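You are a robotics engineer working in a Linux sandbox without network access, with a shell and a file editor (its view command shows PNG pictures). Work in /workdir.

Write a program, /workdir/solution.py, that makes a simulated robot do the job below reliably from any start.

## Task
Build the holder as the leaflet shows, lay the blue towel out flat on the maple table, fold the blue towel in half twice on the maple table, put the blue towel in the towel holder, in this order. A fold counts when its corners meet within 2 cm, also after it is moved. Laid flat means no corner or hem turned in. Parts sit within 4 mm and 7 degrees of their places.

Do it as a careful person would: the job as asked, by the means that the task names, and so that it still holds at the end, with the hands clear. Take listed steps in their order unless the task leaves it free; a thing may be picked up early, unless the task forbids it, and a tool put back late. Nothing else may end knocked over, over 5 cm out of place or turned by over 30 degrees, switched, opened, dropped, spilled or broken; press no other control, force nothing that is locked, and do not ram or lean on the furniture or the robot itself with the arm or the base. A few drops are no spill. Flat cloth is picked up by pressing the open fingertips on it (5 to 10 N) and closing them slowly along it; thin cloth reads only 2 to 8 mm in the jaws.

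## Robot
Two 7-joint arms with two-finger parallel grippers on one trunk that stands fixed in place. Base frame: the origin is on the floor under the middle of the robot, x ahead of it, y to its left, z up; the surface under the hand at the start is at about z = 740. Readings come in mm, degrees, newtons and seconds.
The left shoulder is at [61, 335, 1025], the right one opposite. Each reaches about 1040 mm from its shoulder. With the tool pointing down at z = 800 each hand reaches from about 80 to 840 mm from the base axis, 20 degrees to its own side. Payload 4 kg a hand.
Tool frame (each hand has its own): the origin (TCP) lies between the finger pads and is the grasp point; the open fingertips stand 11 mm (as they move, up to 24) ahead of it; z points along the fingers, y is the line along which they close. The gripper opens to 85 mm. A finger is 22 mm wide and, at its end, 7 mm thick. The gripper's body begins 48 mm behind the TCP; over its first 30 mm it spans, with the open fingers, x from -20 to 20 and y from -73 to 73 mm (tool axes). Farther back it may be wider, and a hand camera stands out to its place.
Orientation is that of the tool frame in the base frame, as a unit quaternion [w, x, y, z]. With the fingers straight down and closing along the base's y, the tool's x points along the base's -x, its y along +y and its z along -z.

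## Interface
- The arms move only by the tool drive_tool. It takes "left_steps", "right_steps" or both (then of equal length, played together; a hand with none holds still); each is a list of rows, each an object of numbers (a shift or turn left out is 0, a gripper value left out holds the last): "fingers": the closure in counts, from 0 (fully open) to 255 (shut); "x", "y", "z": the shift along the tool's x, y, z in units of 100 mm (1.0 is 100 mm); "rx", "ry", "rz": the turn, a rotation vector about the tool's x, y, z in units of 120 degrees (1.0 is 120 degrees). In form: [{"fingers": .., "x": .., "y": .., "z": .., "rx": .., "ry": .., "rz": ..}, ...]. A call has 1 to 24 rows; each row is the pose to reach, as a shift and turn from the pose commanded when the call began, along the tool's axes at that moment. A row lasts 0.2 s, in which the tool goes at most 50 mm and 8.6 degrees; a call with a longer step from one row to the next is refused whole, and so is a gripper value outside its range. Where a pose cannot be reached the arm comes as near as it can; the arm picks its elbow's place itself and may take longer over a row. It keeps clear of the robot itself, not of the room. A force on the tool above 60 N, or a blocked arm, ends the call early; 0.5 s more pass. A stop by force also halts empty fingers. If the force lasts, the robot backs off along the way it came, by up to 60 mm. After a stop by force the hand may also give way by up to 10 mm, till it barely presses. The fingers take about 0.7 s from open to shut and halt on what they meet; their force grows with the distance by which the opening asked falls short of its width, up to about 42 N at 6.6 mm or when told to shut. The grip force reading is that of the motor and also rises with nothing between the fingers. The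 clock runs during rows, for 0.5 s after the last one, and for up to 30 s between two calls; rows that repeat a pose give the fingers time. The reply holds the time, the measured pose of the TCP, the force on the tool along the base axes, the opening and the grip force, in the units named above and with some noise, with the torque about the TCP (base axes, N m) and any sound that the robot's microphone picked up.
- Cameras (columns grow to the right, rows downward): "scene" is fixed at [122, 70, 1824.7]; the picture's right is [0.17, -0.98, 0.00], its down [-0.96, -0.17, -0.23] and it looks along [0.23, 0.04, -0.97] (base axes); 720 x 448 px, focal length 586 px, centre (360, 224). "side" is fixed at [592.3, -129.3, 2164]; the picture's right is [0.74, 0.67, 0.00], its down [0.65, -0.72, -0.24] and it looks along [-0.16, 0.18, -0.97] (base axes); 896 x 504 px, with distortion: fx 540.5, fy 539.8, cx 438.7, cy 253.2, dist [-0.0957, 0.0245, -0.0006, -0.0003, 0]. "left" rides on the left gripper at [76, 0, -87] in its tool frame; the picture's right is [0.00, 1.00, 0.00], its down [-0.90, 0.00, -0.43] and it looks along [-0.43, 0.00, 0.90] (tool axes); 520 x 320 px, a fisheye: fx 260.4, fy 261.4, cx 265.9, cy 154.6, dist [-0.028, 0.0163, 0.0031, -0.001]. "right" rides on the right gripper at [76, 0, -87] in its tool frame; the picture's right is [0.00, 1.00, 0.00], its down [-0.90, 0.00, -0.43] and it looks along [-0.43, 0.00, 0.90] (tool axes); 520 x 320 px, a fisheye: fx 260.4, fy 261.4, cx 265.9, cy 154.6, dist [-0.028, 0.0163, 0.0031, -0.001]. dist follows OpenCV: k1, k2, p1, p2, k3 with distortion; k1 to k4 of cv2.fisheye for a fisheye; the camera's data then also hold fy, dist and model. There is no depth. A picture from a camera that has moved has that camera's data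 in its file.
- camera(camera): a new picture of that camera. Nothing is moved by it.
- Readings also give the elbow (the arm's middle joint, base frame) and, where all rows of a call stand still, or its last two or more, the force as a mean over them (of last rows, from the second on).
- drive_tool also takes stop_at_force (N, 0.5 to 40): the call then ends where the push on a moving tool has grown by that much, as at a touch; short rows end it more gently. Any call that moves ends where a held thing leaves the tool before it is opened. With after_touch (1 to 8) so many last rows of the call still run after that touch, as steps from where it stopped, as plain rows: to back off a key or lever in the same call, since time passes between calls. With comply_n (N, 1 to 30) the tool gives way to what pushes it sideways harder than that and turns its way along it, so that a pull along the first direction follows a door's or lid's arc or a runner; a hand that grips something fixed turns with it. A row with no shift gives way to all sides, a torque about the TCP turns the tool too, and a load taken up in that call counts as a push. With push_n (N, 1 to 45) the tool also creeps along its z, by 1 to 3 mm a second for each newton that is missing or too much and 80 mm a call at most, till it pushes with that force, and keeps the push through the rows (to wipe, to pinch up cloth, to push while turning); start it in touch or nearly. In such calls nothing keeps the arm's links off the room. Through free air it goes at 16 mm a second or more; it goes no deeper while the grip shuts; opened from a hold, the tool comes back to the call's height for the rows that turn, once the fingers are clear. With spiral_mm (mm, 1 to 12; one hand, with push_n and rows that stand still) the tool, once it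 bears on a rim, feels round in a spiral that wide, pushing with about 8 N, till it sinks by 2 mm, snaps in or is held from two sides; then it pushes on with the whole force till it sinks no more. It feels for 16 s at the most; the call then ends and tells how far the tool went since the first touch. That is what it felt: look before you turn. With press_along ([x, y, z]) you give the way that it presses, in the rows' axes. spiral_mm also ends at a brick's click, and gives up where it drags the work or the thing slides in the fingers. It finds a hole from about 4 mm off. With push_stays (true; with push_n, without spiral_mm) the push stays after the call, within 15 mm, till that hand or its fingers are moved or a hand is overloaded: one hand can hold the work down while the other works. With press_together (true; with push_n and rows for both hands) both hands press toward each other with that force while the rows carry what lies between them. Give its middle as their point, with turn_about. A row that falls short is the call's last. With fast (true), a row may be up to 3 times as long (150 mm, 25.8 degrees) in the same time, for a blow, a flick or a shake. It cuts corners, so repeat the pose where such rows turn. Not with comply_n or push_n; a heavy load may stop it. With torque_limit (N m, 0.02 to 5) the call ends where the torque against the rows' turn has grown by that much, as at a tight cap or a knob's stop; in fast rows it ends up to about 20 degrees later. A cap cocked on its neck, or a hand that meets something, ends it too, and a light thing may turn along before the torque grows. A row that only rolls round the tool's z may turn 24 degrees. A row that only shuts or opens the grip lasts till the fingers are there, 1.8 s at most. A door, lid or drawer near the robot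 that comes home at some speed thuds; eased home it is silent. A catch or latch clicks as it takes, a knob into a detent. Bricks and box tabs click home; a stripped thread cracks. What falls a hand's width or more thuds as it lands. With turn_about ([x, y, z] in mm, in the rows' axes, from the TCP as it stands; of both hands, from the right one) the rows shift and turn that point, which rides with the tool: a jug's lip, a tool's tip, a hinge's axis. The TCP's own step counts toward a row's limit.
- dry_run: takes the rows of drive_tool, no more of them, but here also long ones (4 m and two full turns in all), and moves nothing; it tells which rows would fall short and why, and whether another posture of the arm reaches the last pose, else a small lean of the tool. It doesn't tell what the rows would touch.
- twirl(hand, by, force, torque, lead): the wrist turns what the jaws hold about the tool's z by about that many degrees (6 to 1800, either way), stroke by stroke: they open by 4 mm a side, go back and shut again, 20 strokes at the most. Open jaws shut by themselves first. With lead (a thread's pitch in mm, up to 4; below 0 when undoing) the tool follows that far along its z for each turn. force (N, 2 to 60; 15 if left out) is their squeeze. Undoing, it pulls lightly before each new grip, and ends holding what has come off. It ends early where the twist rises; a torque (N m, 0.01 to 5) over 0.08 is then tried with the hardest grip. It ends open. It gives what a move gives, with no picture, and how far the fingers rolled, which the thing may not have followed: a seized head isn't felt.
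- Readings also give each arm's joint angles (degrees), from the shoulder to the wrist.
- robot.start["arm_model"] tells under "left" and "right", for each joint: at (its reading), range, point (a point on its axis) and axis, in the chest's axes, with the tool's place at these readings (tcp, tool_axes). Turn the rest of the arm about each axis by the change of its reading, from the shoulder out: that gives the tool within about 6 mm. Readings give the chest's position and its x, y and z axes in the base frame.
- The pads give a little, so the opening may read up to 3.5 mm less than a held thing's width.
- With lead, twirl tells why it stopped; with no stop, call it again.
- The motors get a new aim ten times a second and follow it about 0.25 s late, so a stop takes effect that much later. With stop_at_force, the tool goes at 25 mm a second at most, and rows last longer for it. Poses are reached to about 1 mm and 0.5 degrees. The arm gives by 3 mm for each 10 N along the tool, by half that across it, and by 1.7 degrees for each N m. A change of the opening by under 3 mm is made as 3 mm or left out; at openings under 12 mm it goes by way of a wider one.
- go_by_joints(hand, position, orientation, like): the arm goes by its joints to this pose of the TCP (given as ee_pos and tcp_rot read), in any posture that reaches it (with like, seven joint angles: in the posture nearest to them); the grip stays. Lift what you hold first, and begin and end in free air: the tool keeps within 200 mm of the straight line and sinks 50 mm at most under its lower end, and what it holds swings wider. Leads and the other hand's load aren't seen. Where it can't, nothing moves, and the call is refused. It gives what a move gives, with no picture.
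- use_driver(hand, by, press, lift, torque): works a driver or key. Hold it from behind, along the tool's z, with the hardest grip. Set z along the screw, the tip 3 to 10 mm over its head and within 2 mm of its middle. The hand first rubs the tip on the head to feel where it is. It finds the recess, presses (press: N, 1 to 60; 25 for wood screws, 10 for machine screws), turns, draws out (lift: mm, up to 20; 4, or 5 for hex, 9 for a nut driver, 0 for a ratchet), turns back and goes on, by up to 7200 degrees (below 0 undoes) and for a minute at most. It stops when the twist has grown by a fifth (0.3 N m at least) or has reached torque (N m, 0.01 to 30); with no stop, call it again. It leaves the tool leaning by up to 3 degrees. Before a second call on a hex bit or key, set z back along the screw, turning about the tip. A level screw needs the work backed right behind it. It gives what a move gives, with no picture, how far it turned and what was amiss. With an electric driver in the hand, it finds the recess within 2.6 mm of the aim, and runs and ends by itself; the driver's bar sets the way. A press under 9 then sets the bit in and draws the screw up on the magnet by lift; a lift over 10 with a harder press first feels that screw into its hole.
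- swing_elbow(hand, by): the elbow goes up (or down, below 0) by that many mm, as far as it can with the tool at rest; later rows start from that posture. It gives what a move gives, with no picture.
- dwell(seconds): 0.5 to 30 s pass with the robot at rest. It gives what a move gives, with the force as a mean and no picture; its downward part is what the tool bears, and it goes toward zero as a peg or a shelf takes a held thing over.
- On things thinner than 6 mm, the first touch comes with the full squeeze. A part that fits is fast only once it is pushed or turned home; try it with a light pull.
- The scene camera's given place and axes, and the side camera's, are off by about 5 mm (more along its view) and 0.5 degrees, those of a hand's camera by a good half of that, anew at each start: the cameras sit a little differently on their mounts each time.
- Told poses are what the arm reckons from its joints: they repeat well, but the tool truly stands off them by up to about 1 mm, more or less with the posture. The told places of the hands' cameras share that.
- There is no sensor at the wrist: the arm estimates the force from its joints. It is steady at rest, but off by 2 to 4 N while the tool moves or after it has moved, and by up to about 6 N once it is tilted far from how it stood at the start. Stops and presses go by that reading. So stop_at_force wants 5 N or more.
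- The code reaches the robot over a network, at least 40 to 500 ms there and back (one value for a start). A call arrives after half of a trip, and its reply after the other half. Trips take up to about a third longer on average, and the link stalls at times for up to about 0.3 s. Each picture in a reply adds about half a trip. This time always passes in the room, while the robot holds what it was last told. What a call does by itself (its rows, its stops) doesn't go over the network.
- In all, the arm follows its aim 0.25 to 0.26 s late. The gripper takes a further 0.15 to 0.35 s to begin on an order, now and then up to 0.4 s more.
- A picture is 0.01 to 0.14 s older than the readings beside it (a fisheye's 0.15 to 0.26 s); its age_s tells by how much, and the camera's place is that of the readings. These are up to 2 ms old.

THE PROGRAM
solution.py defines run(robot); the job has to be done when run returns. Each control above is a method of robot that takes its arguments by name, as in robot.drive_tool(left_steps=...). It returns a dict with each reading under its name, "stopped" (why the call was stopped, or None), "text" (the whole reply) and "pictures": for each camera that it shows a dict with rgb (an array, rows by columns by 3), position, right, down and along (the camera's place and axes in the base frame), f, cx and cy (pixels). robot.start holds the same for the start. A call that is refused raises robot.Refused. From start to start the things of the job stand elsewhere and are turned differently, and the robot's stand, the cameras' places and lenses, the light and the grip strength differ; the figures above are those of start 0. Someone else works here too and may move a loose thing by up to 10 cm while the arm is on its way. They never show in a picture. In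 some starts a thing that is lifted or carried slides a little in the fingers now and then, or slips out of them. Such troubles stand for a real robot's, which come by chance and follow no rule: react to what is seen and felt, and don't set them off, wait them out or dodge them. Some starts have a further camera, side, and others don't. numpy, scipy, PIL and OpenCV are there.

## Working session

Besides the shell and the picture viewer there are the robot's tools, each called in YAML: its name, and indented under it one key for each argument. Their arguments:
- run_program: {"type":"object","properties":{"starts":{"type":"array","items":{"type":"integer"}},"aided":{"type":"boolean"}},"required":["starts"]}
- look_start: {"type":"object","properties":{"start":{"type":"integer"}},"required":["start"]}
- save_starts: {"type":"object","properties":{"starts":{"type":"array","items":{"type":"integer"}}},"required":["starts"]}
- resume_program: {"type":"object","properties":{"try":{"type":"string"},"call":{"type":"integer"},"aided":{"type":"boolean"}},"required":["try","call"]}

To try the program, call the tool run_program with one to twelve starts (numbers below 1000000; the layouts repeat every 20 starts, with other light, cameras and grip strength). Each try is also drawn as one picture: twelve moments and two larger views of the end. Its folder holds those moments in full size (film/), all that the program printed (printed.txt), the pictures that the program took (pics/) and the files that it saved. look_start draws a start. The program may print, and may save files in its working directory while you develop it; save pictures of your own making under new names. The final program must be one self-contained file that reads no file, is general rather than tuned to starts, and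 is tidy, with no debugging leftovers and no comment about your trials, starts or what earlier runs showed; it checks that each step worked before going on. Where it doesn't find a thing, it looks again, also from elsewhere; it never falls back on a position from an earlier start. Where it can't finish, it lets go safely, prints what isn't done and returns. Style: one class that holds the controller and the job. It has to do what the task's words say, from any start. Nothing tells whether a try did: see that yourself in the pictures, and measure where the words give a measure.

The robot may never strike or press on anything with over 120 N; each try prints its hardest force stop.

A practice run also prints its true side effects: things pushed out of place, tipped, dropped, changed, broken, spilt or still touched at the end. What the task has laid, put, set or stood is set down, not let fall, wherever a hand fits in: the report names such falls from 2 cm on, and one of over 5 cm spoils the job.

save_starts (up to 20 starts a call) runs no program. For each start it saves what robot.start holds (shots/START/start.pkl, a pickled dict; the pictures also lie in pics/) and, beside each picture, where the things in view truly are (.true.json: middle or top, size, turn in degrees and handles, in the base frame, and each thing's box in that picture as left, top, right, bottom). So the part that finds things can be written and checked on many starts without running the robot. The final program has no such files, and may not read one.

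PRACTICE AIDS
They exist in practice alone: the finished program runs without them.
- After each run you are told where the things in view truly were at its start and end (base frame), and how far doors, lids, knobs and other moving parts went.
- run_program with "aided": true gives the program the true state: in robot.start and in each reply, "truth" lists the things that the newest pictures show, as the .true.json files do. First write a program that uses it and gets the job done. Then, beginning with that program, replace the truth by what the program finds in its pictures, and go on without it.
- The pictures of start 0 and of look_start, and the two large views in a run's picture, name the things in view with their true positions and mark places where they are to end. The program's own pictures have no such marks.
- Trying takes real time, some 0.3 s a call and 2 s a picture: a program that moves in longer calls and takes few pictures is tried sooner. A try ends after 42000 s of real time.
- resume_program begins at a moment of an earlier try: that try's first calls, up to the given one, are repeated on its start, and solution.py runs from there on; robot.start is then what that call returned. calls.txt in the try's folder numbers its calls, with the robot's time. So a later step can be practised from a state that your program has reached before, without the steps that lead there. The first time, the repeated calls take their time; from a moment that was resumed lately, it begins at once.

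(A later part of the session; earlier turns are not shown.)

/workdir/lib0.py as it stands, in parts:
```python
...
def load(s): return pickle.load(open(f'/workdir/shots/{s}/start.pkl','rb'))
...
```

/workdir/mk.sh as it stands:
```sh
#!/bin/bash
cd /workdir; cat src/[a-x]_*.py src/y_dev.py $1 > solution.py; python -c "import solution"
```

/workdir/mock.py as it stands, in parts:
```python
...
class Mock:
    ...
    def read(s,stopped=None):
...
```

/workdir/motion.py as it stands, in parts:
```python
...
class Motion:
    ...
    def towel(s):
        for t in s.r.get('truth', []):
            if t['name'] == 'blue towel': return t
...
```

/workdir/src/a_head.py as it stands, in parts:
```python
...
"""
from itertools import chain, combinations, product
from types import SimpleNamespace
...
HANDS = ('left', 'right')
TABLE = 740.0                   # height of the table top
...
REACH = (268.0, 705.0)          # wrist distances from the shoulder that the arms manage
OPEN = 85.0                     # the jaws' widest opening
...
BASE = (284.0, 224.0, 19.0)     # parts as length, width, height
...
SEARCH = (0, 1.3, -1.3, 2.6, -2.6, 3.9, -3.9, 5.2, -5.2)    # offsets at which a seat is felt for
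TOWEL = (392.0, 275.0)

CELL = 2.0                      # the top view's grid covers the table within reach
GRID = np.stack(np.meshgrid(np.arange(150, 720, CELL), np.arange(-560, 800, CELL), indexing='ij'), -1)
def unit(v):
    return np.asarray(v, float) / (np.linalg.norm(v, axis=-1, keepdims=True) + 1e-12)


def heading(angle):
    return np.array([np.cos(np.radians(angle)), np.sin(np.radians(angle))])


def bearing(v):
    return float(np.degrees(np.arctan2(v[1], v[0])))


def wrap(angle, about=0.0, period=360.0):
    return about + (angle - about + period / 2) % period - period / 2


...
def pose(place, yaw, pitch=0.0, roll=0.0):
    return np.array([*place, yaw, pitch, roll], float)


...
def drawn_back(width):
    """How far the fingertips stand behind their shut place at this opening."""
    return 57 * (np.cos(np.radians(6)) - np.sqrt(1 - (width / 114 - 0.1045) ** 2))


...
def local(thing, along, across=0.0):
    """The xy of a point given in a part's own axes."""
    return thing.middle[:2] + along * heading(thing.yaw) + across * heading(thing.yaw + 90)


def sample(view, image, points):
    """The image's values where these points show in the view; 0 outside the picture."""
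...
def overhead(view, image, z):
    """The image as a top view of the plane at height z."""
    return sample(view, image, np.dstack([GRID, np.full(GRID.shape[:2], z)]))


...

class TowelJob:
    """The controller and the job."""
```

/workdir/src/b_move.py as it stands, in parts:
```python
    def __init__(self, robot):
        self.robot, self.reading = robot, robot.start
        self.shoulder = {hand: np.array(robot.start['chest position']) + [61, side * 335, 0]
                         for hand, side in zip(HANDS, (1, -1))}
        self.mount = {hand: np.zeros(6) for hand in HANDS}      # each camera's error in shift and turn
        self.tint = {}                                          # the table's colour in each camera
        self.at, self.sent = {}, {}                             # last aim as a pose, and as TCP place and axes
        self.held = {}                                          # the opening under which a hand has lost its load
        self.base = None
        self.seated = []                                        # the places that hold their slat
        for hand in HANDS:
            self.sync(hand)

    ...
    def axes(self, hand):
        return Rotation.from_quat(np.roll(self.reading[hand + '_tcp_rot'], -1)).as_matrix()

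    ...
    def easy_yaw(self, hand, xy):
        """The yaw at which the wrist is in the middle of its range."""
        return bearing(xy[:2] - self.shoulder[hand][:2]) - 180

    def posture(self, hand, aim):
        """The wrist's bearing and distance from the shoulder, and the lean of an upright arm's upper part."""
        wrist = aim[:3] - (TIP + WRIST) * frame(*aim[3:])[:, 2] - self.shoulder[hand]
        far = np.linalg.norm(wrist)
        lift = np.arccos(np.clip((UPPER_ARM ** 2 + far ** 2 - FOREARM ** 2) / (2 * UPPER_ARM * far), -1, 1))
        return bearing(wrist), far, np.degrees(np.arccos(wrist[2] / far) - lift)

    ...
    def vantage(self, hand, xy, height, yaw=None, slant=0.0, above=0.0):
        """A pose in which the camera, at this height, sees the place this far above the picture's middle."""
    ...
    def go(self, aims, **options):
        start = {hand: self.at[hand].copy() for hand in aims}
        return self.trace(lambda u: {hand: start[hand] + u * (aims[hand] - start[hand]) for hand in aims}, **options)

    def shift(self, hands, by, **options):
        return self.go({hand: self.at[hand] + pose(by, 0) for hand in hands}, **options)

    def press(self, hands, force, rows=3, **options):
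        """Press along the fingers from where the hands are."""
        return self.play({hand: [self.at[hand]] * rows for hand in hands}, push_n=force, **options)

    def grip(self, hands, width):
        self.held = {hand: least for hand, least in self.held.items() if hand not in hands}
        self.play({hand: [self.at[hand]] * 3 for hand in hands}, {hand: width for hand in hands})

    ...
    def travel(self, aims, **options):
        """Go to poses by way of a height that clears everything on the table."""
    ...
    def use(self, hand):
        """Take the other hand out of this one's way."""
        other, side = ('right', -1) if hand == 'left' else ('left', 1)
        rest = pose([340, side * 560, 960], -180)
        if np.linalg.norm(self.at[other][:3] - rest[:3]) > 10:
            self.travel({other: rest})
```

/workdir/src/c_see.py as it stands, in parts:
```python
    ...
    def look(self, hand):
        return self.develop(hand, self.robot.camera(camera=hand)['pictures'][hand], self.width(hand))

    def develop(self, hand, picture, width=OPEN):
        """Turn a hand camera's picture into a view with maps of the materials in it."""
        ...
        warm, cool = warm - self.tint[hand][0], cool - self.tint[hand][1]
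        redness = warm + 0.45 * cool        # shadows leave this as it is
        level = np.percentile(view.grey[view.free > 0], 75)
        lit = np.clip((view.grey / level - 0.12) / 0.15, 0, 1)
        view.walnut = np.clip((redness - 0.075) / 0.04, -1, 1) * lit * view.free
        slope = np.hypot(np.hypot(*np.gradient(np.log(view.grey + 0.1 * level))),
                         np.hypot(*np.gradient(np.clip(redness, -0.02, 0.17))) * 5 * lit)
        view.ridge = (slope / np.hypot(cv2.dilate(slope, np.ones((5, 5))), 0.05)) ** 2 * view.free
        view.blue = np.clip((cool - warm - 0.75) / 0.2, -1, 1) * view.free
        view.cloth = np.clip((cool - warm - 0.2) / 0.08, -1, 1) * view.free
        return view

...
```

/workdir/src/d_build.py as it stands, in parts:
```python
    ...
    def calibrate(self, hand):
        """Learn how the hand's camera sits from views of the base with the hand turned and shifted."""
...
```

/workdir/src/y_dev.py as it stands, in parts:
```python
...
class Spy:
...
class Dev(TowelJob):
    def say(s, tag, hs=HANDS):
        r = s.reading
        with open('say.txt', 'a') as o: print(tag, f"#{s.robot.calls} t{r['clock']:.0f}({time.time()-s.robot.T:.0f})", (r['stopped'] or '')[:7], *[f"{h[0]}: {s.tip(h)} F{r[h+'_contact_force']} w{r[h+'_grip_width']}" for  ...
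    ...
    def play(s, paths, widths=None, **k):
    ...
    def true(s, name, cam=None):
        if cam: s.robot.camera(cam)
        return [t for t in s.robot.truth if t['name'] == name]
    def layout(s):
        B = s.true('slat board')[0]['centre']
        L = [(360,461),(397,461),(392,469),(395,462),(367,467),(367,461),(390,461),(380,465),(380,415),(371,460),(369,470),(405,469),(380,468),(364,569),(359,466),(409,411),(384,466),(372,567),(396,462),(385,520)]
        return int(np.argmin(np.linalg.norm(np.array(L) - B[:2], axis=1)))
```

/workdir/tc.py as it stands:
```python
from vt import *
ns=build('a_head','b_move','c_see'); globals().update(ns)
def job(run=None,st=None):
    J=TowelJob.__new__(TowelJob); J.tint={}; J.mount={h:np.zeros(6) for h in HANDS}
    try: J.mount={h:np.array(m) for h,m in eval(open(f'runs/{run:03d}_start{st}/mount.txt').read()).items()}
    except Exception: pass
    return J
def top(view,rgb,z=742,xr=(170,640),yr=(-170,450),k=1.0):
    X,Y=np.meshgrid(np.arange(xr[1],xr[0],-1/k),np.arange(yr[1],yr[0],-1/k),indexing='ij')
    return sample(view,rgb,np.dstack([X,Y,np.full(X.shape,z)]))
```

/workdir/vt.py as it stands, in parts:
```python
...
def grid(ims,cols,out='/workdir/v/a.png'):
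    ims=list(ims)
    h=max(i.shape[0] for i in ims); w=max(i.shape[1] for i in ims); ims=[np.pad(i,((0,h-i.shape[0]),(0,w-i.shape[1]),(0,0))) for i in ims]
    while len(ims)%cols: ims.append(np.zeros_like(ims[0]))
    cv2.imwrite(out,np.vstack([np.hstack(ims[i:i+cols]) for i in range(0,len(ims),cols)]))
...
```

View /workdir/v/a.png

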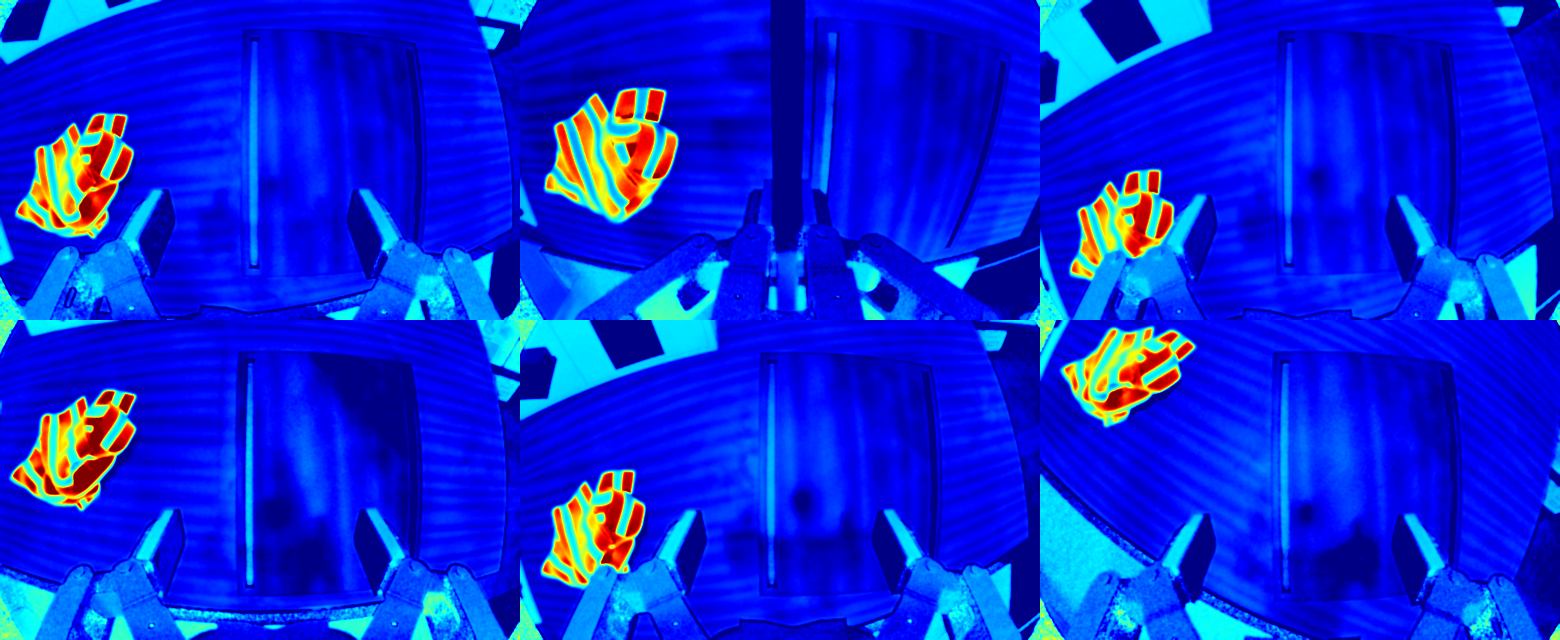

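```bash
cd /workdir && python - <<'E'
import re
s=open('src/a_head.py').read()
s=s.replace("TOWEL = (392.0, 275.0)\n","""
TOWEL = (390.0, 270.0)
STRIPES = 38.6                  # the pitch of its white stripes, which run lengthwise
MARGINS = (23.5, 13.5)          # the first stripe's middle from either long hem
PINCH = 48.0                    # the opening from which cloth is pinched up
INSET = 12.0                    # how far inside a hem the middle of a fingertip goes
""")
s=s.replace('''class TowelJob:
''','''def read(image, xy):
    """A top view's values at these places."""
    cells = np.clip(np.rint((xy - GRID[0, 0]) / CELL).astype(int), 0, np.array(image.shape) - 1)
    return image[cells[..., 0], cells[..., 1]]


def own_corners(towel):
    """The places on the towel's outline that look most like its own corners, with the hems' directions."""
    along, across = (axis.ravel() for axis in np.meshgrid([4, 14, 24, 34], np.arange(2, 44, 3.0)))
    rim = np.array([(-6, b) for b in range(-6, 43, 6)] + [(a, -6) for a in range(0, 37, 6)], float)
    found = []
    for yaw, turn in product(range(0, 360, 6), (90, -90)):
        hems = np.array([heading(yaw), heading(yaw + turn)])
        places = towel.outline[:, None] + np.column_stack([along, across]) @ hems
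        blue, cloth = read(towel.blue, places), read(towel.cloth, places)
        bare = 1 - read(towel.cloth, towel.outline[:, None] + rim @ hems).mean(1)
        for margin in MARGINS:
            off = abs(wrap(across - margin, 0, STRIPES))
            scores = blue[:, off > 9].mean(1) * (cloth - blue)[:, off < 5].mean(1) * bare ** 2
            found += [(scores[i], i, hems, margin) for i in np.argsort(-scores)[:40]]
    corners = []
    for score, i, hems, margin in sorted(found, key=lambda entry: -entry[0]):
        if len(corners) < 6 and all(np.linalg.norm(towel.outline[i] - corner.xy) > 30 for corner in corners):
            corners.append(SimpleNamespace(xy=towel.outline[i], long=hems[0], short=hems[1], margin=margin, score=score))
    return corners


def four_sides(points):
    """The corners, in turn, of the four straight sides along an outline, and how far it strays from them."""
    corners = cv2.boxPoints(cv2.minAreaRect(points.astype(np.float32))).astype(float)
    for _ in range(2):
        lines = []
        for a, b in zip(corners, np.roll(corners, -1, 0)):
            across = unit([a[1] - b[1], b[0] - a[0]])
            along, off = (points - a) @ (b - a) / np.sum((b - a) ** 2), (points - a) @ across
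            side = (abs(along - 0.5) < 0.44) & (abs(off) < 25)
            slope, start = np.polyfit(along[side], off[side], 1) if side.sum() > 10 else (0, 0)
            lines.append(np.cross([*(a + start * across), 1], [*(b + (start + slope) * across), 1]))
        meetings = np.cross(np.roll(lines, 1, 0), lines)
        corners = meetings[:, :2] / meetings[:, 2:]
    strays = [abs(cv2.pointPolygonTest(shape.astype(np.float32), tuple(map(float, point)), True))
              for shape, others in ((corners, points), (points, corners)) for point in others]
    return corners, max(strays)


class TowelJob:
''')
open('src/a_head.py','w').write(s)
s=open('src/b_move.py').read()
s=s.replace("        self.seated = []                                        # the places that hold their slat\n","        self.seated = []                                        # the places that hold their slat\n        self.lane = None                                        # the free table's range in y, beside the holder\n")
open('src/b_move.py','w').write(s)
s=open('src/c_see.py').read()
s=s.replace("""        view.blue = np.clip((cool - warm - 0.75) / 0.2, -1, 1) * view.free
        view.cloth = np.clip((cool - warm - 0.2) / 0.08, -1, 1) * view.free
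""","""        view.blueness = cool - warm         # 0 on the table, 0.4 on white and over 1 on the towel's blue
""")
s+='''
    def towel_in(self, views, z=TABLE + 2):
        """Top views of the towel's blue and of all its cloth, with its outline; None if it does not show."""
        places = np.dstack([GRID, np.full(GRID.shape[:2], z)])
        weights = [(overhead(view, view.free, z) > 0.99) * unit(view.place - places)[..., 2] ** 30 for view in views]
        tone = sum(weight * overhead(view, view.blueness, z) for view, weight in zip(views, weights))
        tone = (tone / (sum(weights) + 1e-30)).astype(np.float32)
        blue, pale = np.clip((tone - 0.6) / 0.3, 0, 1), np.clip((tone - 0.2) / 0.1, 0, 1)
        near = cv2.dilate((blue > 0.9).astype(np.uint8), cv2.getStructuringElement(cv2.MORPH_ELLIPSE, (15, 15)))
        shapes, _ = cv2.findContours(near * (pale > 0.5), cv2.RETR_EXTERNAL, cv2.CHAIN_APPROX_NONE)
        shape = max(shapes, key=cv2.contourArea, default=None)
        if shape is None or cv2.contourArea(shape) * CELL ** 2 < 8000:
            return None
        outline = GRID[shape[:, 0, 1], shape[:, 0, 0]]
        corners, stray = four_sides(outline)
        return SimpleNamespace(blue=blue, cloth=pale * near, other=(pale > 0.5) & (near == 0), outline=outline,
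                               corners=corners, stray=stray, middle=outline.mean(0))
'''
open('src/c_see.py','w').write(s)
E
cat >> tc.py <<'E'
def show(J,views,rgbs,t,z=742,xr=(170,640),yr=(-170,450),k=1.0,true=None):
    X,Y=np.meshgrid(np.arange(xr[1],xr[0],-1/k),np.arange(yr[1],yr[0],-1/k),indexing='ij'); P=np.dstack([X,Y,np.full(X.shape,z)])
    W=[(sample(v,v.free,P)>0.99)*unit(v.place-P)[...,2]**30 for v in views]
    im=(sum(w[...,None]*sample(v,r[...,::-1].copy(),P) for v,r,w in zip(views,rgbs,W))/(sum(W)+1e-30)[...,None]).astype(np.uint8).copy()
    px=lambda p:(int(round((yr[1]-p[1])*k)),int(round((xr[1]-p[0])*k)))
    if t is not None:
        if t.stray<25: cv2.polylines(im,[np.array([px(p) for p in t.corners])],True,(0,255,255),1)
        for c in own_corners(t):
            if c.score<0.1: continue
            cv2.line(im,px(c.xy),px(c.xy+34*c.long),(0,0,255),1); cv2.line(im,px(c.xy),px(c.xy+42*c.short),(0,255,0),1)
            cv2.putText(im,f"{c.score*100:.0f}{'W' if c.margin>20 else 't'}",px(c.xy-14*(c.long+c.short)+[-4,14]),0,0.45,(0,0,0),1,cv2.LINE_AA)
        cv2.putText(im,f'stray {t.stray:.0f} '+' '.join(f'{d:.0f}' for d in np.linalg.norm(t.corners-np.roll(t.corners,1,0),axis=1)),(4,14),0,0.45,(0,0,0),1,cv2.LINE_AA)
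    for p in (true if true is not None else []): cv2.circle(im,px(p),3,(255,0,255),1)
    return im
E
python - <<'E'
from tc import *
ims=[]
for f in ['012_start0/p003_left_','013_start0/p004_left_','014_start0/p006_left_','015_start0/p006_left_','017_start0/p004_left_','018_start0/p006_left_','019_start0/p006_right_','033_start22/p004_right_calibrate','033_start35/p041_left_inspect']:
    J=job(); c=pickle.load(open(f'runs/{f}.pkl','rb')); v=J.develop(f.split('_')[2],c); T=time.time(); t=J.towel_in([v]); own_corners(t); print(time.time()-T)
    ims.append(show(J,[v],[c['rgb']],t,k=0.8))
grid(ims,3)
E
```

```text
0.22516751289367676
0.23965930938720703
0.21344757080078125
0.22303438186645508
0.2284543514251709
0.18917155265808105
0.14129996299743652
0.14340949058532715
0.12804508209228516
```

View /workdir/v/a.png

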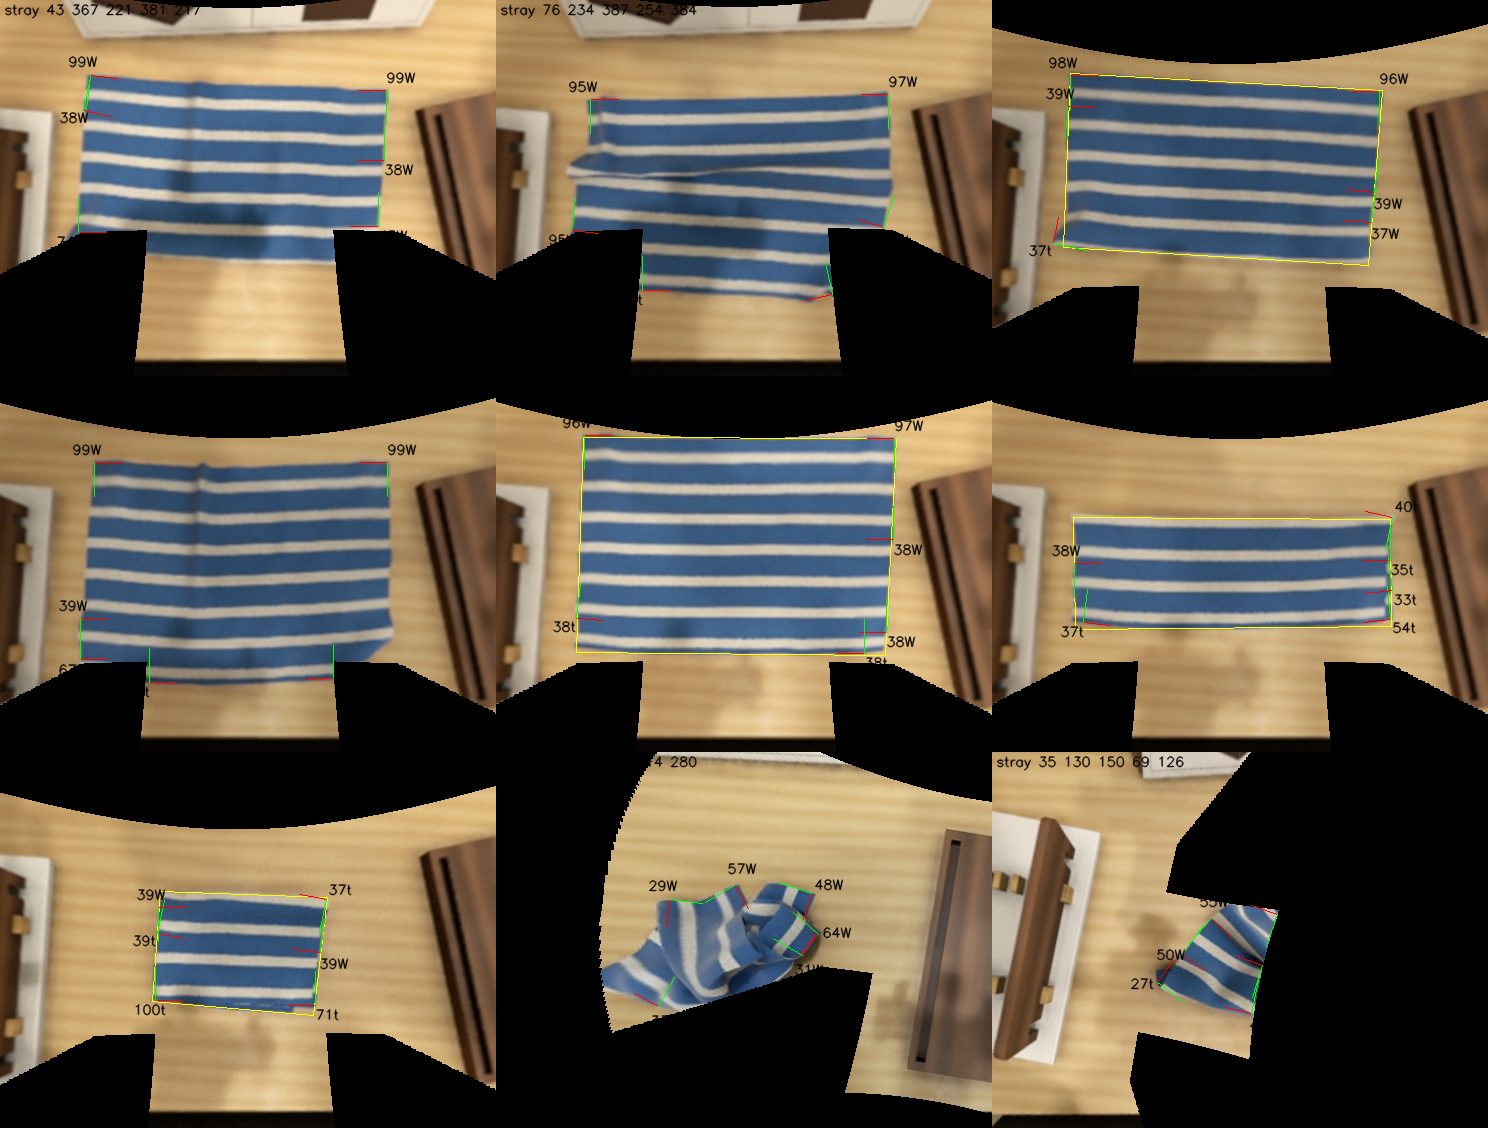

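```bash
cd /workdir && python - <<'E'
s=open('src/a_head.py').read()
a=s.index('def own_corners'); b=s.index('def four_sides')
s=s[:a]+'''def own_corners(towel):
    """The places on the towel's outline that look most like its own corners, with the hems' directions."""
    patch = np.array(list(product((5, 13, 21, 29), np.arange(3, 40, 3.0))))
    rim = np.array([(-6, b) for b in range(-6, 37, 6)] + [(a, -6) for a in range(0, 25, 6)], float)
    found = []
    for yaw, turn in product(range(0, 360, 6), (90, -90)):
        hems = np.array([heading(yaw), heading(yaw + turn)])
        places = towel.outline[:, None] + patch @ hems
        blue, white = read(towel.blue, places), read(towel.white, places)
        bare = 1 - read(towel.cloth, towel.outline[:, None] + rim @ hems).mean(1)
        for margin in MARGINS:
            off = abs(wrap(patch[:, 1] - margin, 0, STRIPES))
            scores = blue[:, (off > 10) & (patch[:, 1] > 4)].mean(1) * white[:, off < 5].mean(1) * bare ** 2
            found += [(scores[i], i, hems, margin) for i in np.argsort(-scores)[:40]]
    corners = []
    for score, i, hems, margin in sorted(found, key=lambda entry: -entry[0]):
        if len(corners) < 6 and all(np.linalg.norm(towel.outline[i] - corner.xy) > 30 for corner in corners):
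            corners.append(SimpleNamespace(xy=towel.outline[i], long=hems[0], short=hems[1], margin=margin, score=score))
    return corners


'''+s[b:]
open('src/a_head.py','w').write(s)
s=open('src/c_see.py').read()
s=s[:s.index('    def towel_in')]+'''    def towel_in(self, views, z=TABLE + 2):
        """The towel's outline and top views of what all views agree on at this height; None if it does not show."""
        tones = [np.where(overhead(view, view.free, z) > 0.99, overhead(view, view.blueness, z), np.nan) for view in views]
        low, high = (np.nan_to_num(extreme.reduce(tones)) for extreme in (np.fmin, np.fmax))
        pale = np.clip((low - 0.2) / 0.1, 0, 1)
        near = cv2.dilate((high > 0.8).astype(np.uint8), cv2.getStructuringElement(cv2.MORPH_ELLIPSE, (23, 23)))
        shapes, _ = cv2.findContours(near * (pale > 0.5), cv2.RETR_EXTERNAL, cv2.CHAIN_APPROX_NONE)
        shape = max(shapes, key=cv2.contourArea, default=None)
        if shape is None or cv2.contourArea(shape) * CELL ** 2 < 8000:
            return None
        outline = GRID[shape[:, 0, 1], shape[:, 0, 0]]
        corners, stray = four_sides(outline)
        return SimpleNamespace(
            blue=np.clip((low - 0.55) / 0.3, 0, 1), white=pale * np.clip((1 - high) / 0.3, 0, 1), cloth=pale * near,
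            other=(pale > 0.5) & (near == 0), outline=outline, corners=corners, stray=stray, middle=corners.mean(0),
            sides=np.linalg.norm(corners - np.roll(corners, -1, 0), axis=1))
'''
open('src/c_see.py','w').write(s)
E
cat > src/e_towel.py <<'E'

    # ------------------------------------------------------------------ handling the towel

    def towel_view(self, hand, y):
        xy = (470, y + 110) if hand == 'left' else (385, y - 110)
        return self.vantage(hand, xy, 1170, -180, 0, 14)

    def see_towel(self):
        """Look for the towel with both hands, beside the holder first, and note how much table is free for it."""
        holder = max(local(self.base, a * BASE[0] / 2, BASE[1] / 2)[1] for a in (-1, 1))
        for y in holder + np.array([230, 30, 400]):
            self.travel({hand: self.towel_view(hand, y) for hand in HANDS}, widths=dict.fromkeys(HANDS, OPEN), hold=1)
            towel = self.towel_in([self.look(hand) for hand in HANDS])
            if towel:
                board = cv2.erode(towel.other.astype(np.uint8), np.ones((5, 5))) > 0
                board &= (abs(GRID[..., 0] - 400) < 160) & (GRID[..., 1] > holder + 300)
                self.lane = holder, min(GRID[board][:, 1].min(initial=holder + 500) - 4, self.lane[1] if self.lane else np.inf)
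                return towel
        raise RuntimeError('the towel was not found')

    def footing(self, hand, xy, yaw, splay=0.0, z=TABLE):
        """The pose in which both fingertips touch down here, pitched by the splay or as the arm's reach demands."""
        aims = [pose([*xy, z + 11 * abs(np.sin(np.radians(pitch)))], yaw, pitch)
                for pitch in sorted(range(-40, 41, 2), key=lambda pitch: abs(pitch - splay))]
        return next((aim for aim in aims if REACH[0] + 3 < self.posture(hand, aim)[1] < REACH[1] - 3), aims[0])

    def stroke(self, hands, start, end, push, outward=(0, 0)):
        """Shut or open the fingers along the cloth while they press on it, the hands moving outward as they open."""
        self.press(hands, push)
        widths = np.linspace(start, end, 9)[1:]
        paths = {hand: [self.at[hand] + pose((drawn_back(width) - drawn_back(start)) * self.axes(hand)[:, 2]
                                             + np.array([*outward, 0]) * (width - start) / 2, 0)
                        for width in widths] for hand in hands}
        self.play(paths, dict.fromkeys(hands, widths), push_n=push)

    def pinch(self, aims):
        """Pinch up a ridge of cloth with each of these hands."""
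        self.travel({hand: aim + pose([0, 0, 45], 0) for hand, aim in aims.items()}, widths=dict.fromkeys(aims, PINCH))
        self.go(aims, step=8, stop_at_force=9)
        self.stroke(aims, PINCH, 0, 7)
        self.held.update(dict.fromkeys(aims, 1.0))
        self.shift(aims, [0, 0, 50], step=12)
        self.say('pinched')

    def lay(self, ends, toward, drop, brush):
        """Bring the hanging towel down so that its lower edge is first brushed along the table."""
        for back, up, hold in ((drop + brush, drop + 45, 2), (drop + brush, drop + 15, 0), (drop - 15, drop - 15, 0), (0, 12, 0)):
            self.go({hand: end + pose([*(-back * toward), up], 0) for hand, end in ends.items()},
                    step=22, ease=hold > 0, hold=hold)
            self.say('lay')

    def unpinch(self, ends, toward):
        """Set the pinched ridge down and smooth it out toward the hem."""
        self.held = {}
        self.go(ends, step=8, stop_at_force=7)
        self.stroke(ends, 0, PINCH + 6, 4, toward)
        self.shift(ends, [0, 0, 70], step=20)

    def corner_grip(self, hand, corner):
        """The pose for pinching a corner, and the yaw at which its long hem then runs toward the other hand."""
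        xy, across = corner.xy + INSET * corner.long + (PINCH / 2 + 9) * corner.short, -90 if hand == 'left' else 90
        turn = wrap(across - bearing(corner.long))
        end = min((-90, -270), key=lambda end: abs(end - turn - self.easy_yaw(hand, xy)))
        return self.footing(hand, xy, end - turn), end

    def choose_corners(self, towel, rng):
        """The two corners most likely to be the ends of one long hem, by the hand that is to take them."""
        def merit(pair):
            left, right = pair
            line = unit(right.xy - left.xy)
            return (left.score + right.score + 0.4 * (left.margin == right.margin)
                    + 0.15 * (line @ left.long - line @ right.long) - 0.1 * line[1] + rng.normal(0, 0.03))
        return dict(zip(HANDS, max(permutations(own_corners(towel), 2), key=merit)))

    def spread(self, towel, rng):
        """Lift the towel by two corners, stretch it between them and lay it down."""
        corners, middle = self.choose_corners(towel, rng), np.mean(self.lane)
        sides = dict(zip(HANDS, (1, -1)))
        self.say(' '.join(f'{c.xy} {c.score:.2f} m{c.margin} l{bearing(c.long):.0f} s{bearing(c.short):.0f}' for c in corners.values()), [])
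        grips = {hand: self.corner_grip(hand, corner) for hand, corner in corners.items()}
        if np.linalg.norm((grips['left'][0] - grips['right'][0])[:2]) < 220:
            places = {hand: np.array([450, middle + 170 * side]) for hand, side in sides.items()}
            first, second = sorted(HANDS, key=lambda hand: np.linalg.norm(places[hand] - corners[hand].xy), reverse=True)
            self.use(first)
            self.pinch({first: grips[first][0]})
            self.go({first: pose([*places[first], TABLE + 60], grips[first][1])}, step=20, ease=True)
            self.travel({second: self.towel_view(second, middle)}, widths={second: OPEN}, hold=1)
            seen = self.towel_in([self.look(second)])
            corners[second] = max(own_corners(seen) if seen else [corners[second]],
                                  key=lambda corner: corner.score - np.linalg.norm(corner.xy - corners[second].xy) / 150)
            grips[second] = self.corner_grip(second, corners[second])
        self.pinch({hand: grips[hand][0] for hand in HANDS if hand not in self.held})

        def lifted(gap):
            return {hand: pose([400, middle + side * gap / 2, 1020], grips[hand][1]) for hand, side in sides.items()}
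        gap = TOWEL[0] - 2 * INSET
        self.go(lifted(min(gap, np.linalg.norm((self.at['left'] - self.at['right'])[:2]), 300)), step=25, ease=True)
        if not self.go(lifted(gap), step=5, stop_at_force=7):
            gap = self.at['left'][1] - self.at['right'][1] - 4
        self.say(f'gap {gap:.0f}')
        away = np.sign(sum(corner.score * sides[hand] * -np.cross([*corner.long, 0], [*corner.short, 0])[2]
                           for hand, corner in corners.items()) + 1e-9)
        ends = {hand: self.footing(hand, (508 if away > 0 else 310, middle + side * gap / 2), grips[hand][1])
                for hand, side in sides.items()}
        toward = np.array([away, 0])
        self.lay(ends, toward, TOWEL[1] - PINCH - 9, 70 if away > 0 else 50)
        self.unpinch(ends, toward)

    def fold(self, towel, toward, end, offset=0.0, brush=70):
        """Pinch the line that halves the longer sides, lift the towel by it and lay it down doubled."""
        corners = np.roll(towel.corners, -int(towel.sides[1] > towel.sides[0]), 0)
        right, left = sorted(((corners[0] + corners[1]) / 2, (corners[2] + corners[3]) / 2), key=sum)
        line, gap = unit(left - right), np.linalg.norm(left - right) - 2 * INSET - 3
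        splay, aims, ends = np.clip((260 - gap) / 6, 0, 22), {}, {}
        for hand, side in zip(HANDS, (1, -1)):
            xy = (left + right) / 2 + side * gap / 2 * line + offset * toward
            yaw = wrap(bearing(-side * line), self.easy_yaw(hand, xy))
            aims[hand] = self.footing(hand, xy, yaw, splay)
            ends[hand] = self.footing(hand, end + side * gap / 2 * toward[::-1], wrap(yaw, yaw, 90) + wrap(-yaw, 0, 90), splay)
        drop = (max(towel.sides) - PINCH) / 2
        self.pinch(aims)
        self.shift(HANDS, [0, 0, drop - 10], step=20)
        self.lay(ends, toward, drop, brush)
        self.grip(HANDS, 30)
        self.shift(HANDS, [0, 0, 70], step=20)

    def stow(self, towel, outward, aside=0.0):
        """Pinch all layers at one end of the folded towel and lay it into the holder from the open end."""
        hand = 'right'
        edges = (towel.corners + np.roll(towel.corners, -1, 0)) / 2
        edge = max(edges, key=lambda middle: middle @ outward)
        outward = unit(edge - towel.middle)
        xy = edge - (PINCH / 2 + 10) * outward + [aside, 0]
        turn = wrap(self.base.yaw - bearing(outward))
        yaw = wrap(bearing(outward) + 90, (self.easy_yaw(hand, xy) - 160 - turn) / 2, 180)
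        end = self.footing(hand, local(self.base, 70 - PINCH - 9, aside * outward[1]), yaw + turn, z=TABLE + BASE[2])
        self.use(hand)
        self.pinch({hand: self.footing(hand, xy, yaw)})
        drop = TOWEL[0] / 2 - PINCH - 9
        self.shift([hand], [0, 0, drop + 40], step=20)
        self.go({hand: end + pose([*(-100 * heading(self.base.yaw)), drop + 75], 0)}, step=22, ease=True)
        self.lay({hand: end}, heading(self.base.yaw), drop, 45)
        self.unpinch({hand: end}, heading(self.base.yaw))

    def measures(self, towel, length, width):
        """Whether the towel lies as an oblong of this size."""
        sides = np.roll(towel.sides, -int(towel.sides[1] > towel.sides[0]))
        return towel.stray < 9 and np.all(abs(sides - [length, width, length, width]) < 14)
E
sed -i 's/from itertools import chain, combinations, product/from itertools import chain, combinations, permutations, product/' src/a_head.py
cat >> src/y_dev.py <<'E'
    def towel_in(s, views, *a):
        t = TowelJob.towel_in(s, views, *a); T = s.true('blue towel') if s.robot.truth else []
        m = f'SEE p{s.robot.n} ' + (f'stray {t.stray:.0f} sides {t.sides.round()} mid {t.middle.round()}' if t else 'none')
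        if T:
            C = np.array(T[0]['own_corners']); d = lambda i, j: round(float(np.linalg.norm(C[i] - C[j])))
            m += f" | open {T[0]['lies_open']} top {T[0]['top_z']:.0f} L {d(0,3)} {d(1,2)} S {d(0,1)} {d(2,3)} D {d(0,2)} {d(1,3)} {(C - [0,0,740]).astype(int).tolist()}".replace(', ', ',')
        s.say(m, []); return t
E
cat > e23.py <<'E'
def run(robot):
    J = Dev(Spy(robot)); rng = np.random.default_rng(0); k = J.layout()
    try:
        for h in ('right', 'left'): J.calibrate(h)
        open('mount.txt', 'w').write(repr({h: m.tolist() for h, m in J.mount.items()}))
        for i in range(5):
            t = J.see_towel()
            if J.measures(t, *TOWEL): break
            if i == 4: raise RuntimeError('not flat')
            try: J.spread(t, rng)
            except InterruptedError:
                J.say('SLIPPED'); J.grip(HANDS, OPEN)
        J.fold(t, np.array([0, 1.]), np.array([t.middle[0], J.lane[0] + 290])); t = J.see_towel()
        J.fold(t, np.array([1., 0]), np.array([460, t.middle[1]])); t = J.see_towel()
        J.stow(t, np.array([0, -1.]))
        J.travel({'right': J.vantage('right', J.base.middle[:2], 1100, -180)}, widths={'right': OPEN}, hold=1); J.towel_in([J.look('right')], 765)
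    except (RuntimeError, InterruptedError) as e: J.say(f'FAILED {e!r}'); print('FAILED', e)
E
./mk.sh e23.py && python mock.py 0 13 8; tail -20 /tmp/mock/say.txt | cut -c1-150
```

```text
0 t 143 calls 63 pics 18    MOCK lean left -13 [219. 260. 981.] 37    MOCK lean left -10 [219. 260. 951.] 38    MOCK lean right -2 [ 303. -229.  996.] 53    MOCK lean right -12 [ 222. -246.  966.] 54
13 t 143 calls 63 pics 18    MOCK lean left -15 [219. 360. 981.] 37    MOCK lean left -12 [219. 360. 951.] 38
8 t 143 calls 63 pics 18    MOCK lean left -9 [219. 210. 981.] 37    MOCK lean left -6 [219. 210. 951.] 38    MOCK lean right -4 [ 298. -239.  996.] 53    MOCK lean right -11 [ 216. -224.  966.] 54
SEE p18 stray 55 sides [219. 316. 275. 363.] mid [401. 201.] | open 0.27 top 811 L 96 171 S 103 196 D 272 68 [[458,146,1],[402,233,1],[352,397,1],[470
SEE p13 stray 3 sides [276. 391. 274. 392.] mid [390.  86.] | open 0.27 top 811 L 96 171 S 103 196 D 272 68 [[458,-4,1],[402,83,1],[352,247,1],[470,91
pinched #33 t51(3)  l: [513.8  81.9 792. ] F[0, 0, 0] w2.5 r: [265.6  90.4 792. ] F[0, 0, 0] w2.5
lay #35 t57(3)  l: [513.8 -70.9 957.3] F[0, 0, 0] w2.5 r: [265.6 -70.9 957.3] F[0, 0, 0] w2.5
lay #36 t58(3)  l: [513.8 -70.9 927.3] F[0, 0, 0] w2.5 r: [265.6 -70.9 927.3] F[0, 0, 0] w2.5
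lay #37 t59(3)  l: [513.8  14.1 897.3] F[0, 0, 0] w2.5 r: [265.6  14.1 897.3] F[0, 0, 0] w2.5
lay #38 t62(3)  l: [513.8 171.1 752.4] F[0, 0, 0] w2.5 r: [265.6 171.1 752.4] F[0, 0, 0] w2.5
SEE p15 stray 3 sides [276. 391. 274. 392.] mid [390.  86.] | open 0.27 top 811 L 96 171 S 103 196 D 272 68 [[458,-4,1],[402,83,1],[352,247,1],[470,91
pinched #50 t85(3)  l: [513.8  81.9 792. ] F[0, 0, 0] w2.5 r: [265.6  90.4 792. ] F[0, 0, 0] w2.5
lay #52 t92(3)  l: [218.1 210.3 957.3] F[0, 0, 0] w2.5 r: [218.1 -38.  957.3] F[0, 0, 0] w2.5
lay #53 t93(3)  l: [218.1 210.3 927.3] F[0, 0, 0] w2.5 r: [218.1 -38.  927.3] F[0, 0, 0] w2.5
lay #54 t95(3)  l: [303.1 210.3 897.3] F[0, 0, 0] w2.5 r: [303.1 -38.  897.3] F[0, 0, 0] w2.5
lay #55 t98(3)  l: [460.  210.3 752.4] F[0, 0, 0] w2.5 r: [460.  -38.  752.4] F[0, 0, 0] w2.5
SEE p17 stray 3 sides [276. 391. 274. 392.] mid [390.  86.] | open 0.27 top 811 L 96 171 S 103 196 D 272 68 [[458,-4,1],[402,83,1],[352,247,1],[470,91
pinched #68 t120(4)  l: [340. 560. 960.] F[0, 0, 0] w85.0 r: [384.  -75.4 792. ] F[0, 0, 0] w2.5
lay #71 t128(4)  l: [340. 560. 960.] F[0, 0, 0] w85.0 r: [ 216.1 -223.5  942. ] F[0, 0, 0] w2.5
lay #72 t129(4)  l: [340. 560. 960.] F[0, 0, 0] w85.0 r: [ 216.1 -223.5  912. ] F[0, 0, 0] w2.5
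lay #73 t131(4)  l: [340. 560. 960.] F[0, 0, 0] w85.0 r: [ 275. -235.  882.] F[0, 0, 0] w2.5
lay #74 t133(4)  l: [340. 560. 960.] F[0, 0, 0] w85.0 r: [ 395.8 -258.5  771. ] F[0, 0, 0] w2.5
SEE p18 stray 40 sides [239. 347. 262. 372.] mid [400.  62.] | open 0.27 top 811 L 96 171 S 103 196 D 272 68 [[458,-4,1],[402,83,1],[352,247,1],[470,9
```

run_program:
  starts: [0,1,22,35,13,8]
  aided: true

```text
start 0: the program ran to its end; ended at 41 s after 23 calls; force stops 0; side effects: none; picture: runs/034_start0/film.png
truly, at the start (base frame, mm): towel holder middle [388.0, -211.0, 749.0], turned -78.0 degrees; side slat middle [363.0, 501.0, 782.0], turned -94.0 degrees; side slat middle [360.0, 461.0, 782.0], turned -94.0 degrees; cross slat middle [357.0, 422.0, 786.0], turned -94.0 degrees; blue towel middle [382.0, 136.0, 761.0], its own corners [[458.0, 46.0, 741.0], [402.0, 133.0, 741.0], [352.0, 297.0, 741.0], [470.0, 141.0, 741.0]], 27% lying open; maple table top [585.0, 120.0, 740.0], turned -90.0 degrees; towel holder top [370.0, -214.0, 759.0], turned -78.0 degrees; towel holder leaflet middle [696.0, 138.0, 873.0], turned -88.0 degrees; slat board middle [360.0, 461.0, 754.0], turned -94.0 degrees
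truly, at the end (base frame, mm): towel holder middle [388.0, -211.0, 749.0], turned -78.0 degrees; side slat middle [363.0, 501.0, 782.0], turned -94.0 degrees; side slat middle [360.0, 461.0, 782.0], turned -94.0 degrees; cross slat middle [357.0, 422.0, 786.0], turned -94.0 degrees; blue towel middle [382.0, 136.0, 761.0], its own corners [[458.0, 46.0, 741.0], [402.0, 133.0, 741.0], [352.0, 297.0, 741.0], [470.0, 141.0, 741.0]], 27% lying open; maple table top [585.0, 120.0, 740.0], turned -90.0 degrees; towel holder top [370.0, -214.0, 759.0], turned -78.0 degrees
FAILED a hand could not get to its place

start 1: the program ran to its end; ended at 248 s after 117 calls; force stops 0; side effects: none; picture: runs/034_start1/film.png
truly, at the start (base frame, mm): towel holder middle [401.0, -213.0, 749.0], turned -108.0 degrees; side slat middle [402.0, 501.0, 782.0], turned -97.0 degrees; side slat middle [397.0, 461.0, 782.0], turned -97.0 degrees; cross slat middle [392.0, 422.0, 786.0], turned -97.0 degrees; blue towel middle [382.0, 136.0, 761.0], its own corners [[458.0, 46.0, 741.0], [402.0, 133.0, 741.0], [352.0, 297.0, 741.0], [470.0, 141.0, 741.0]], 27% lying open; maple table top [585.0, 120.0, 740.0], turned -90.0 degrees; towel holder top [384.0, -208.0, 759.0], turned -108.0 degrees; slat board middle [397.0, 461.0, 754.0], turned -97.0 degrees; towel holder leaflet middle [716.0, 137.0, 873.0], turned -93.0 degrees
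truly, at the end (base frame, mm): towel holder middle [401.0, -213.0, 749.0], turned -108.0 degrees; side slat middle [402.0, 501.0, 782.0], turned -97.0 degrees; side slat middle [397.0, 461.0, 782.0], turned -97.0 degrees; cross slat middle [392.0, 422.0, 786.0], turned -97.0 degrees; blue towel middle [420.0, 160.0, 742.0], its own corners [[497.0, -43.0, 741.0], [320.0, -16.0, 741.0], [287.0, 357.0, 746.0], [493.0, 349.0, 741.0]], 84% lying open; maple table top [585.0, 120.0, 740.0], turned -90.0 degrees; towel holder top [384.0, -208.0, 759.0], turned -108.0 degrees; slat board middle [397.0, 461.0, 754.0], turned -97.0 degrees; towel holder leaflet middle [716.0, 137.0, 873.0], turned -93.0 degrees
FAILED not flat

start 22: the program ran to its end; ended at 239 s after 117 calls; force stops 0; side effects: none; picture: runs/034_start22/film.png
truly, at the start (base frame, mm): towel holder middle [371.0, -204.0, 749.0], turned -99.0 degrees; side slat middle [383.0, 508.0, 782.0], turned -76.0 degrees; side slat middle [392.0, 469.0, 782.0], turned -76.0 degrees; cross slat middle [402.0, 430.0, 786.0], turned -76.0 degrees; blue towel middle [382.0, 136.0, 761.0], its own corners [[458.0, 46.0, 741.0], [402.0, 133.0, 741.0], [352.0, 297.0, 741.0], [470.0, 141.0, 741.0]], 27% lying open; maple table top [585.0, 120.0, 740.0], turned -90.0 degrees; towel holder top [353.0, -201.0, 759.0], turned -99.0 degrees; slat board middle [392.0, 469.0, 754.0], turned -76.0 degrees; towel holder leaflet middle [717.0, 127.0, 873.0], turned -93.0 degrees
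truly, at the end (base frame, mm): towel holder middle [371.0, -204.0, 749.0], turned -99.0 degrees; side slat middle [383.0, 508.0, 782.0], turned -76.0 degrees; side slat middle [392.0, 469.0, 782.0], turned -76.0 degrees; cross slat middle [402.0, 430.0, 786.0], turned -76.0 degrees; blue towel middle [390.0, 141.0, 742.0], its own corners [[521.0, -54.0, 741.0], [265.0, -39.0, 741.0], [264.0, 336.0, 741.0], [527.0, 339.0, 741.0]], 98% lying open; maple table top [585.0, 120.0, 740.0], turned -90.0 degrees; towel holder top [353.0, -201.0, 759.0], turned -99.0 degrees; towel holder leaflet middle [717.0, 127.0, 873.0], turned -93.0 degrees; slat board middle [392.0, 469.0, 754.0], turned -76.0 degrees
FAILED not flat

start 35: the program ran to its end; ended at 244 s after 117 calls; force stops 0; side effects: none; picture: runs/034_start35/film.png
truly, at the start (base frame, mm): towel holder middle [367.0, -256.0, 749.0], turned -93.0 degrees; side slat middle [417.0, 450.0, 782.0], turned -102.0 degrees; side slat middle [409.0, 411.0, 782.0], turned -102.0 degrees; cross slat middle [401.0, 372.0, 786.0], turned -102.0 degrees; blue towel middle [382.0, 86.0, 761.0], its own corners [[458.0, -4.0, 741.0], [402.0, 83.0, 741.0], [352.0, 247.0, 741.0], [470.0, 91.0, 741.0]], 27% lying open; maple table top [585.0, 70.0, 740.0], turned -90.0 degrees; towel holder top [349.0, -256.0, 759.0], turned -93.0 degrees; slat board middle [409.0, 411.0, 754.0], turned -102.0 degrees; towel holder leaflet middle [714.0, 58.0, 873.0], turned -87.0 degrees
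truly, at the end (base frame, mm): towel holder middle [367.0, -256.0, 749.0], turned -93.0 degrees; side slat middle [417.0, 450.0, 782.0], turned -102.0 degrees; side slat middle [409.0, 411.0, 782.0], turned -102.0 degrees; cross slat middle [401.0, 372.0, 786.0], turned -102.0 degrees; blue towel middle [419.0, 94.0, 742.0], its own corners [[502.0, -102.0, 741.0], [301.0, -85.0, 741.0], [289.0, 291.0, 748.0], [564.0, 285.0, 741.0]], 91% lying open; maple table top [585.0, 70.0, 740.0], turned -90.0 degrees; towel holder top [349.0, -256.0, 759.0], turned -93.0 degrees; towel holder leaflet middle [714.0, 58.0, 873.0], turned -87.0 degrees; slat board middle [409.0, 411.0, 754.0], turned -102.0 degrees
FAILED not flat

start 13: the program ran to its end; ended at 249 s after 117 calls; force stops 0; side effects: none; picture: runs/034_start13/film.png
truly, at the start (base frame, mm): towel holder middle [407.0, -124.0, 749.0], turned -103.0 degrees; side slat middle [367.0, 609.0, 782.0], turned -94.0 degrees; side slat middle [364.0, 569.0, 782.0], turned -94.0 degrees; cross slat middle [361.0, 529.0, 786.0], turned -94.0 degrees; blue towel middle [382.0, 236.0, 761.0], its own corners [[458.0, 146.0, 741.0], [402.0, 233.0, 741.0], [352.0, 397.0, 741.0], [470.0, 241.0, 741.0]], 27% lying open; maple table top [585.0, 220.0, 740.0], turned -90.0 degrees; towel holder top [389.0, -120.0, 759.0], turned -103.0 degrees; slat board middle [364.0, 569.0, 754.0], turned -94.0 degrees; towel holder leaflet middle [692.0, 206.0, 873.0], turned -90.0 degrees; filter base middle [879.0, 643.0, 772.0], turned -87.0 degrees
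truly, at the end (base frame, mm): towel holder middle [407.0, -124.0, 749.0], turned -103.0 degrees; side slat middle [367.0, 609.0, 782.0], turned -94.0 degrees; side slat middle [364.0, 569.0, 782.0], turned -94.0 degrees; cross slat middle [361.0, 529.0, 786.0], turned -94.0 degrees; blue towel middle [469.0, 261.0, 743.0], its own corners [[543.0, 66.0, 761.0], [381.0, 80.0, 741.0], [335.0, 451.0, 750.0], [535.0, 446.0, 744.0]], 81% lying open; maple table top [585.0, 220.0, 740.0], turned -90.0 degrees; towel holder top [389.0, -120.0, 759.0], turned -103.0 degrees; towel holder leaflet middle [692.0, 206.0, 873.0], turned -90.0 degrees; slat board middle [364.0, 569.0, 754.0], turned -94.0 degrees
FAILED not flat

start 8: the program ran to its end; ended at 269 s after 117 calls; force stops 0; side effects: none; picture: runs/034_start8/film.png
truly, at the start (base frame, mm): towel holder middle [383.0, -256.0, 749.0], turned -101.0 degrees; side slat middle [380.0, 455.0, 782.0], turned -90.0 degrees; side slat middle [380.0, 415.0, 782.0], turned -90.0 degrees; cross slat middle [380.0, 375.0, 786.0], turned -90.0 degrees; blue towel middle [382.0, 86.0, 761.0], its own corners [[458.0, -4.0, 741.0], [402.0, 83.0, 741.0], [352.0, 247.0, 741.0], [470.0, 91.0, 741.0]], 27% lying open; maple table top [585.0, 70.0, 740.0], turned -90.0 degrees; towel holder top [366.0, -253.0, 759.0], turned -101.0 degrees; slat board middle [380.0, 415.0, 754.0], turned -90.0 degrees; towel holder leaflet middle [722.0, 41.0, 873.0], turned -93.0 degrees
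truly, at the end (base frame, mm): towel holder middle [383.0, -256.0, 749.0], turned -101.0 degrees; side slat middle [380.0, 455.0, 782.0], turned -90.0 degrees; side slat middle [380.0, 415.0, 782.0], turned -90.0 degrees; cross slat middle [380.0, 375.0, 786.0], turned -90.0 degrees; blue towel middle [423.0, 116.0, 742.0], its own corners [[564.0, -76.0, 741.0], [293.0, -75.0, 741.0], [288.0, 313.0, 748.0], [564.0, 309.0, 741.0]], 96% lying open; maple table top [585.0, 70.0, 740.0], turned -90.0 degrees; towel holder top [366.0, -253.0, 759.0], turned -101.0 degrees; slat board middle [380.0, 415.0, 754.0], turned -90.0 degrees; towel holder leaflet middle [722.0, 41.0, 873.0], turned -93.0 degrees
FAILED not flat
```

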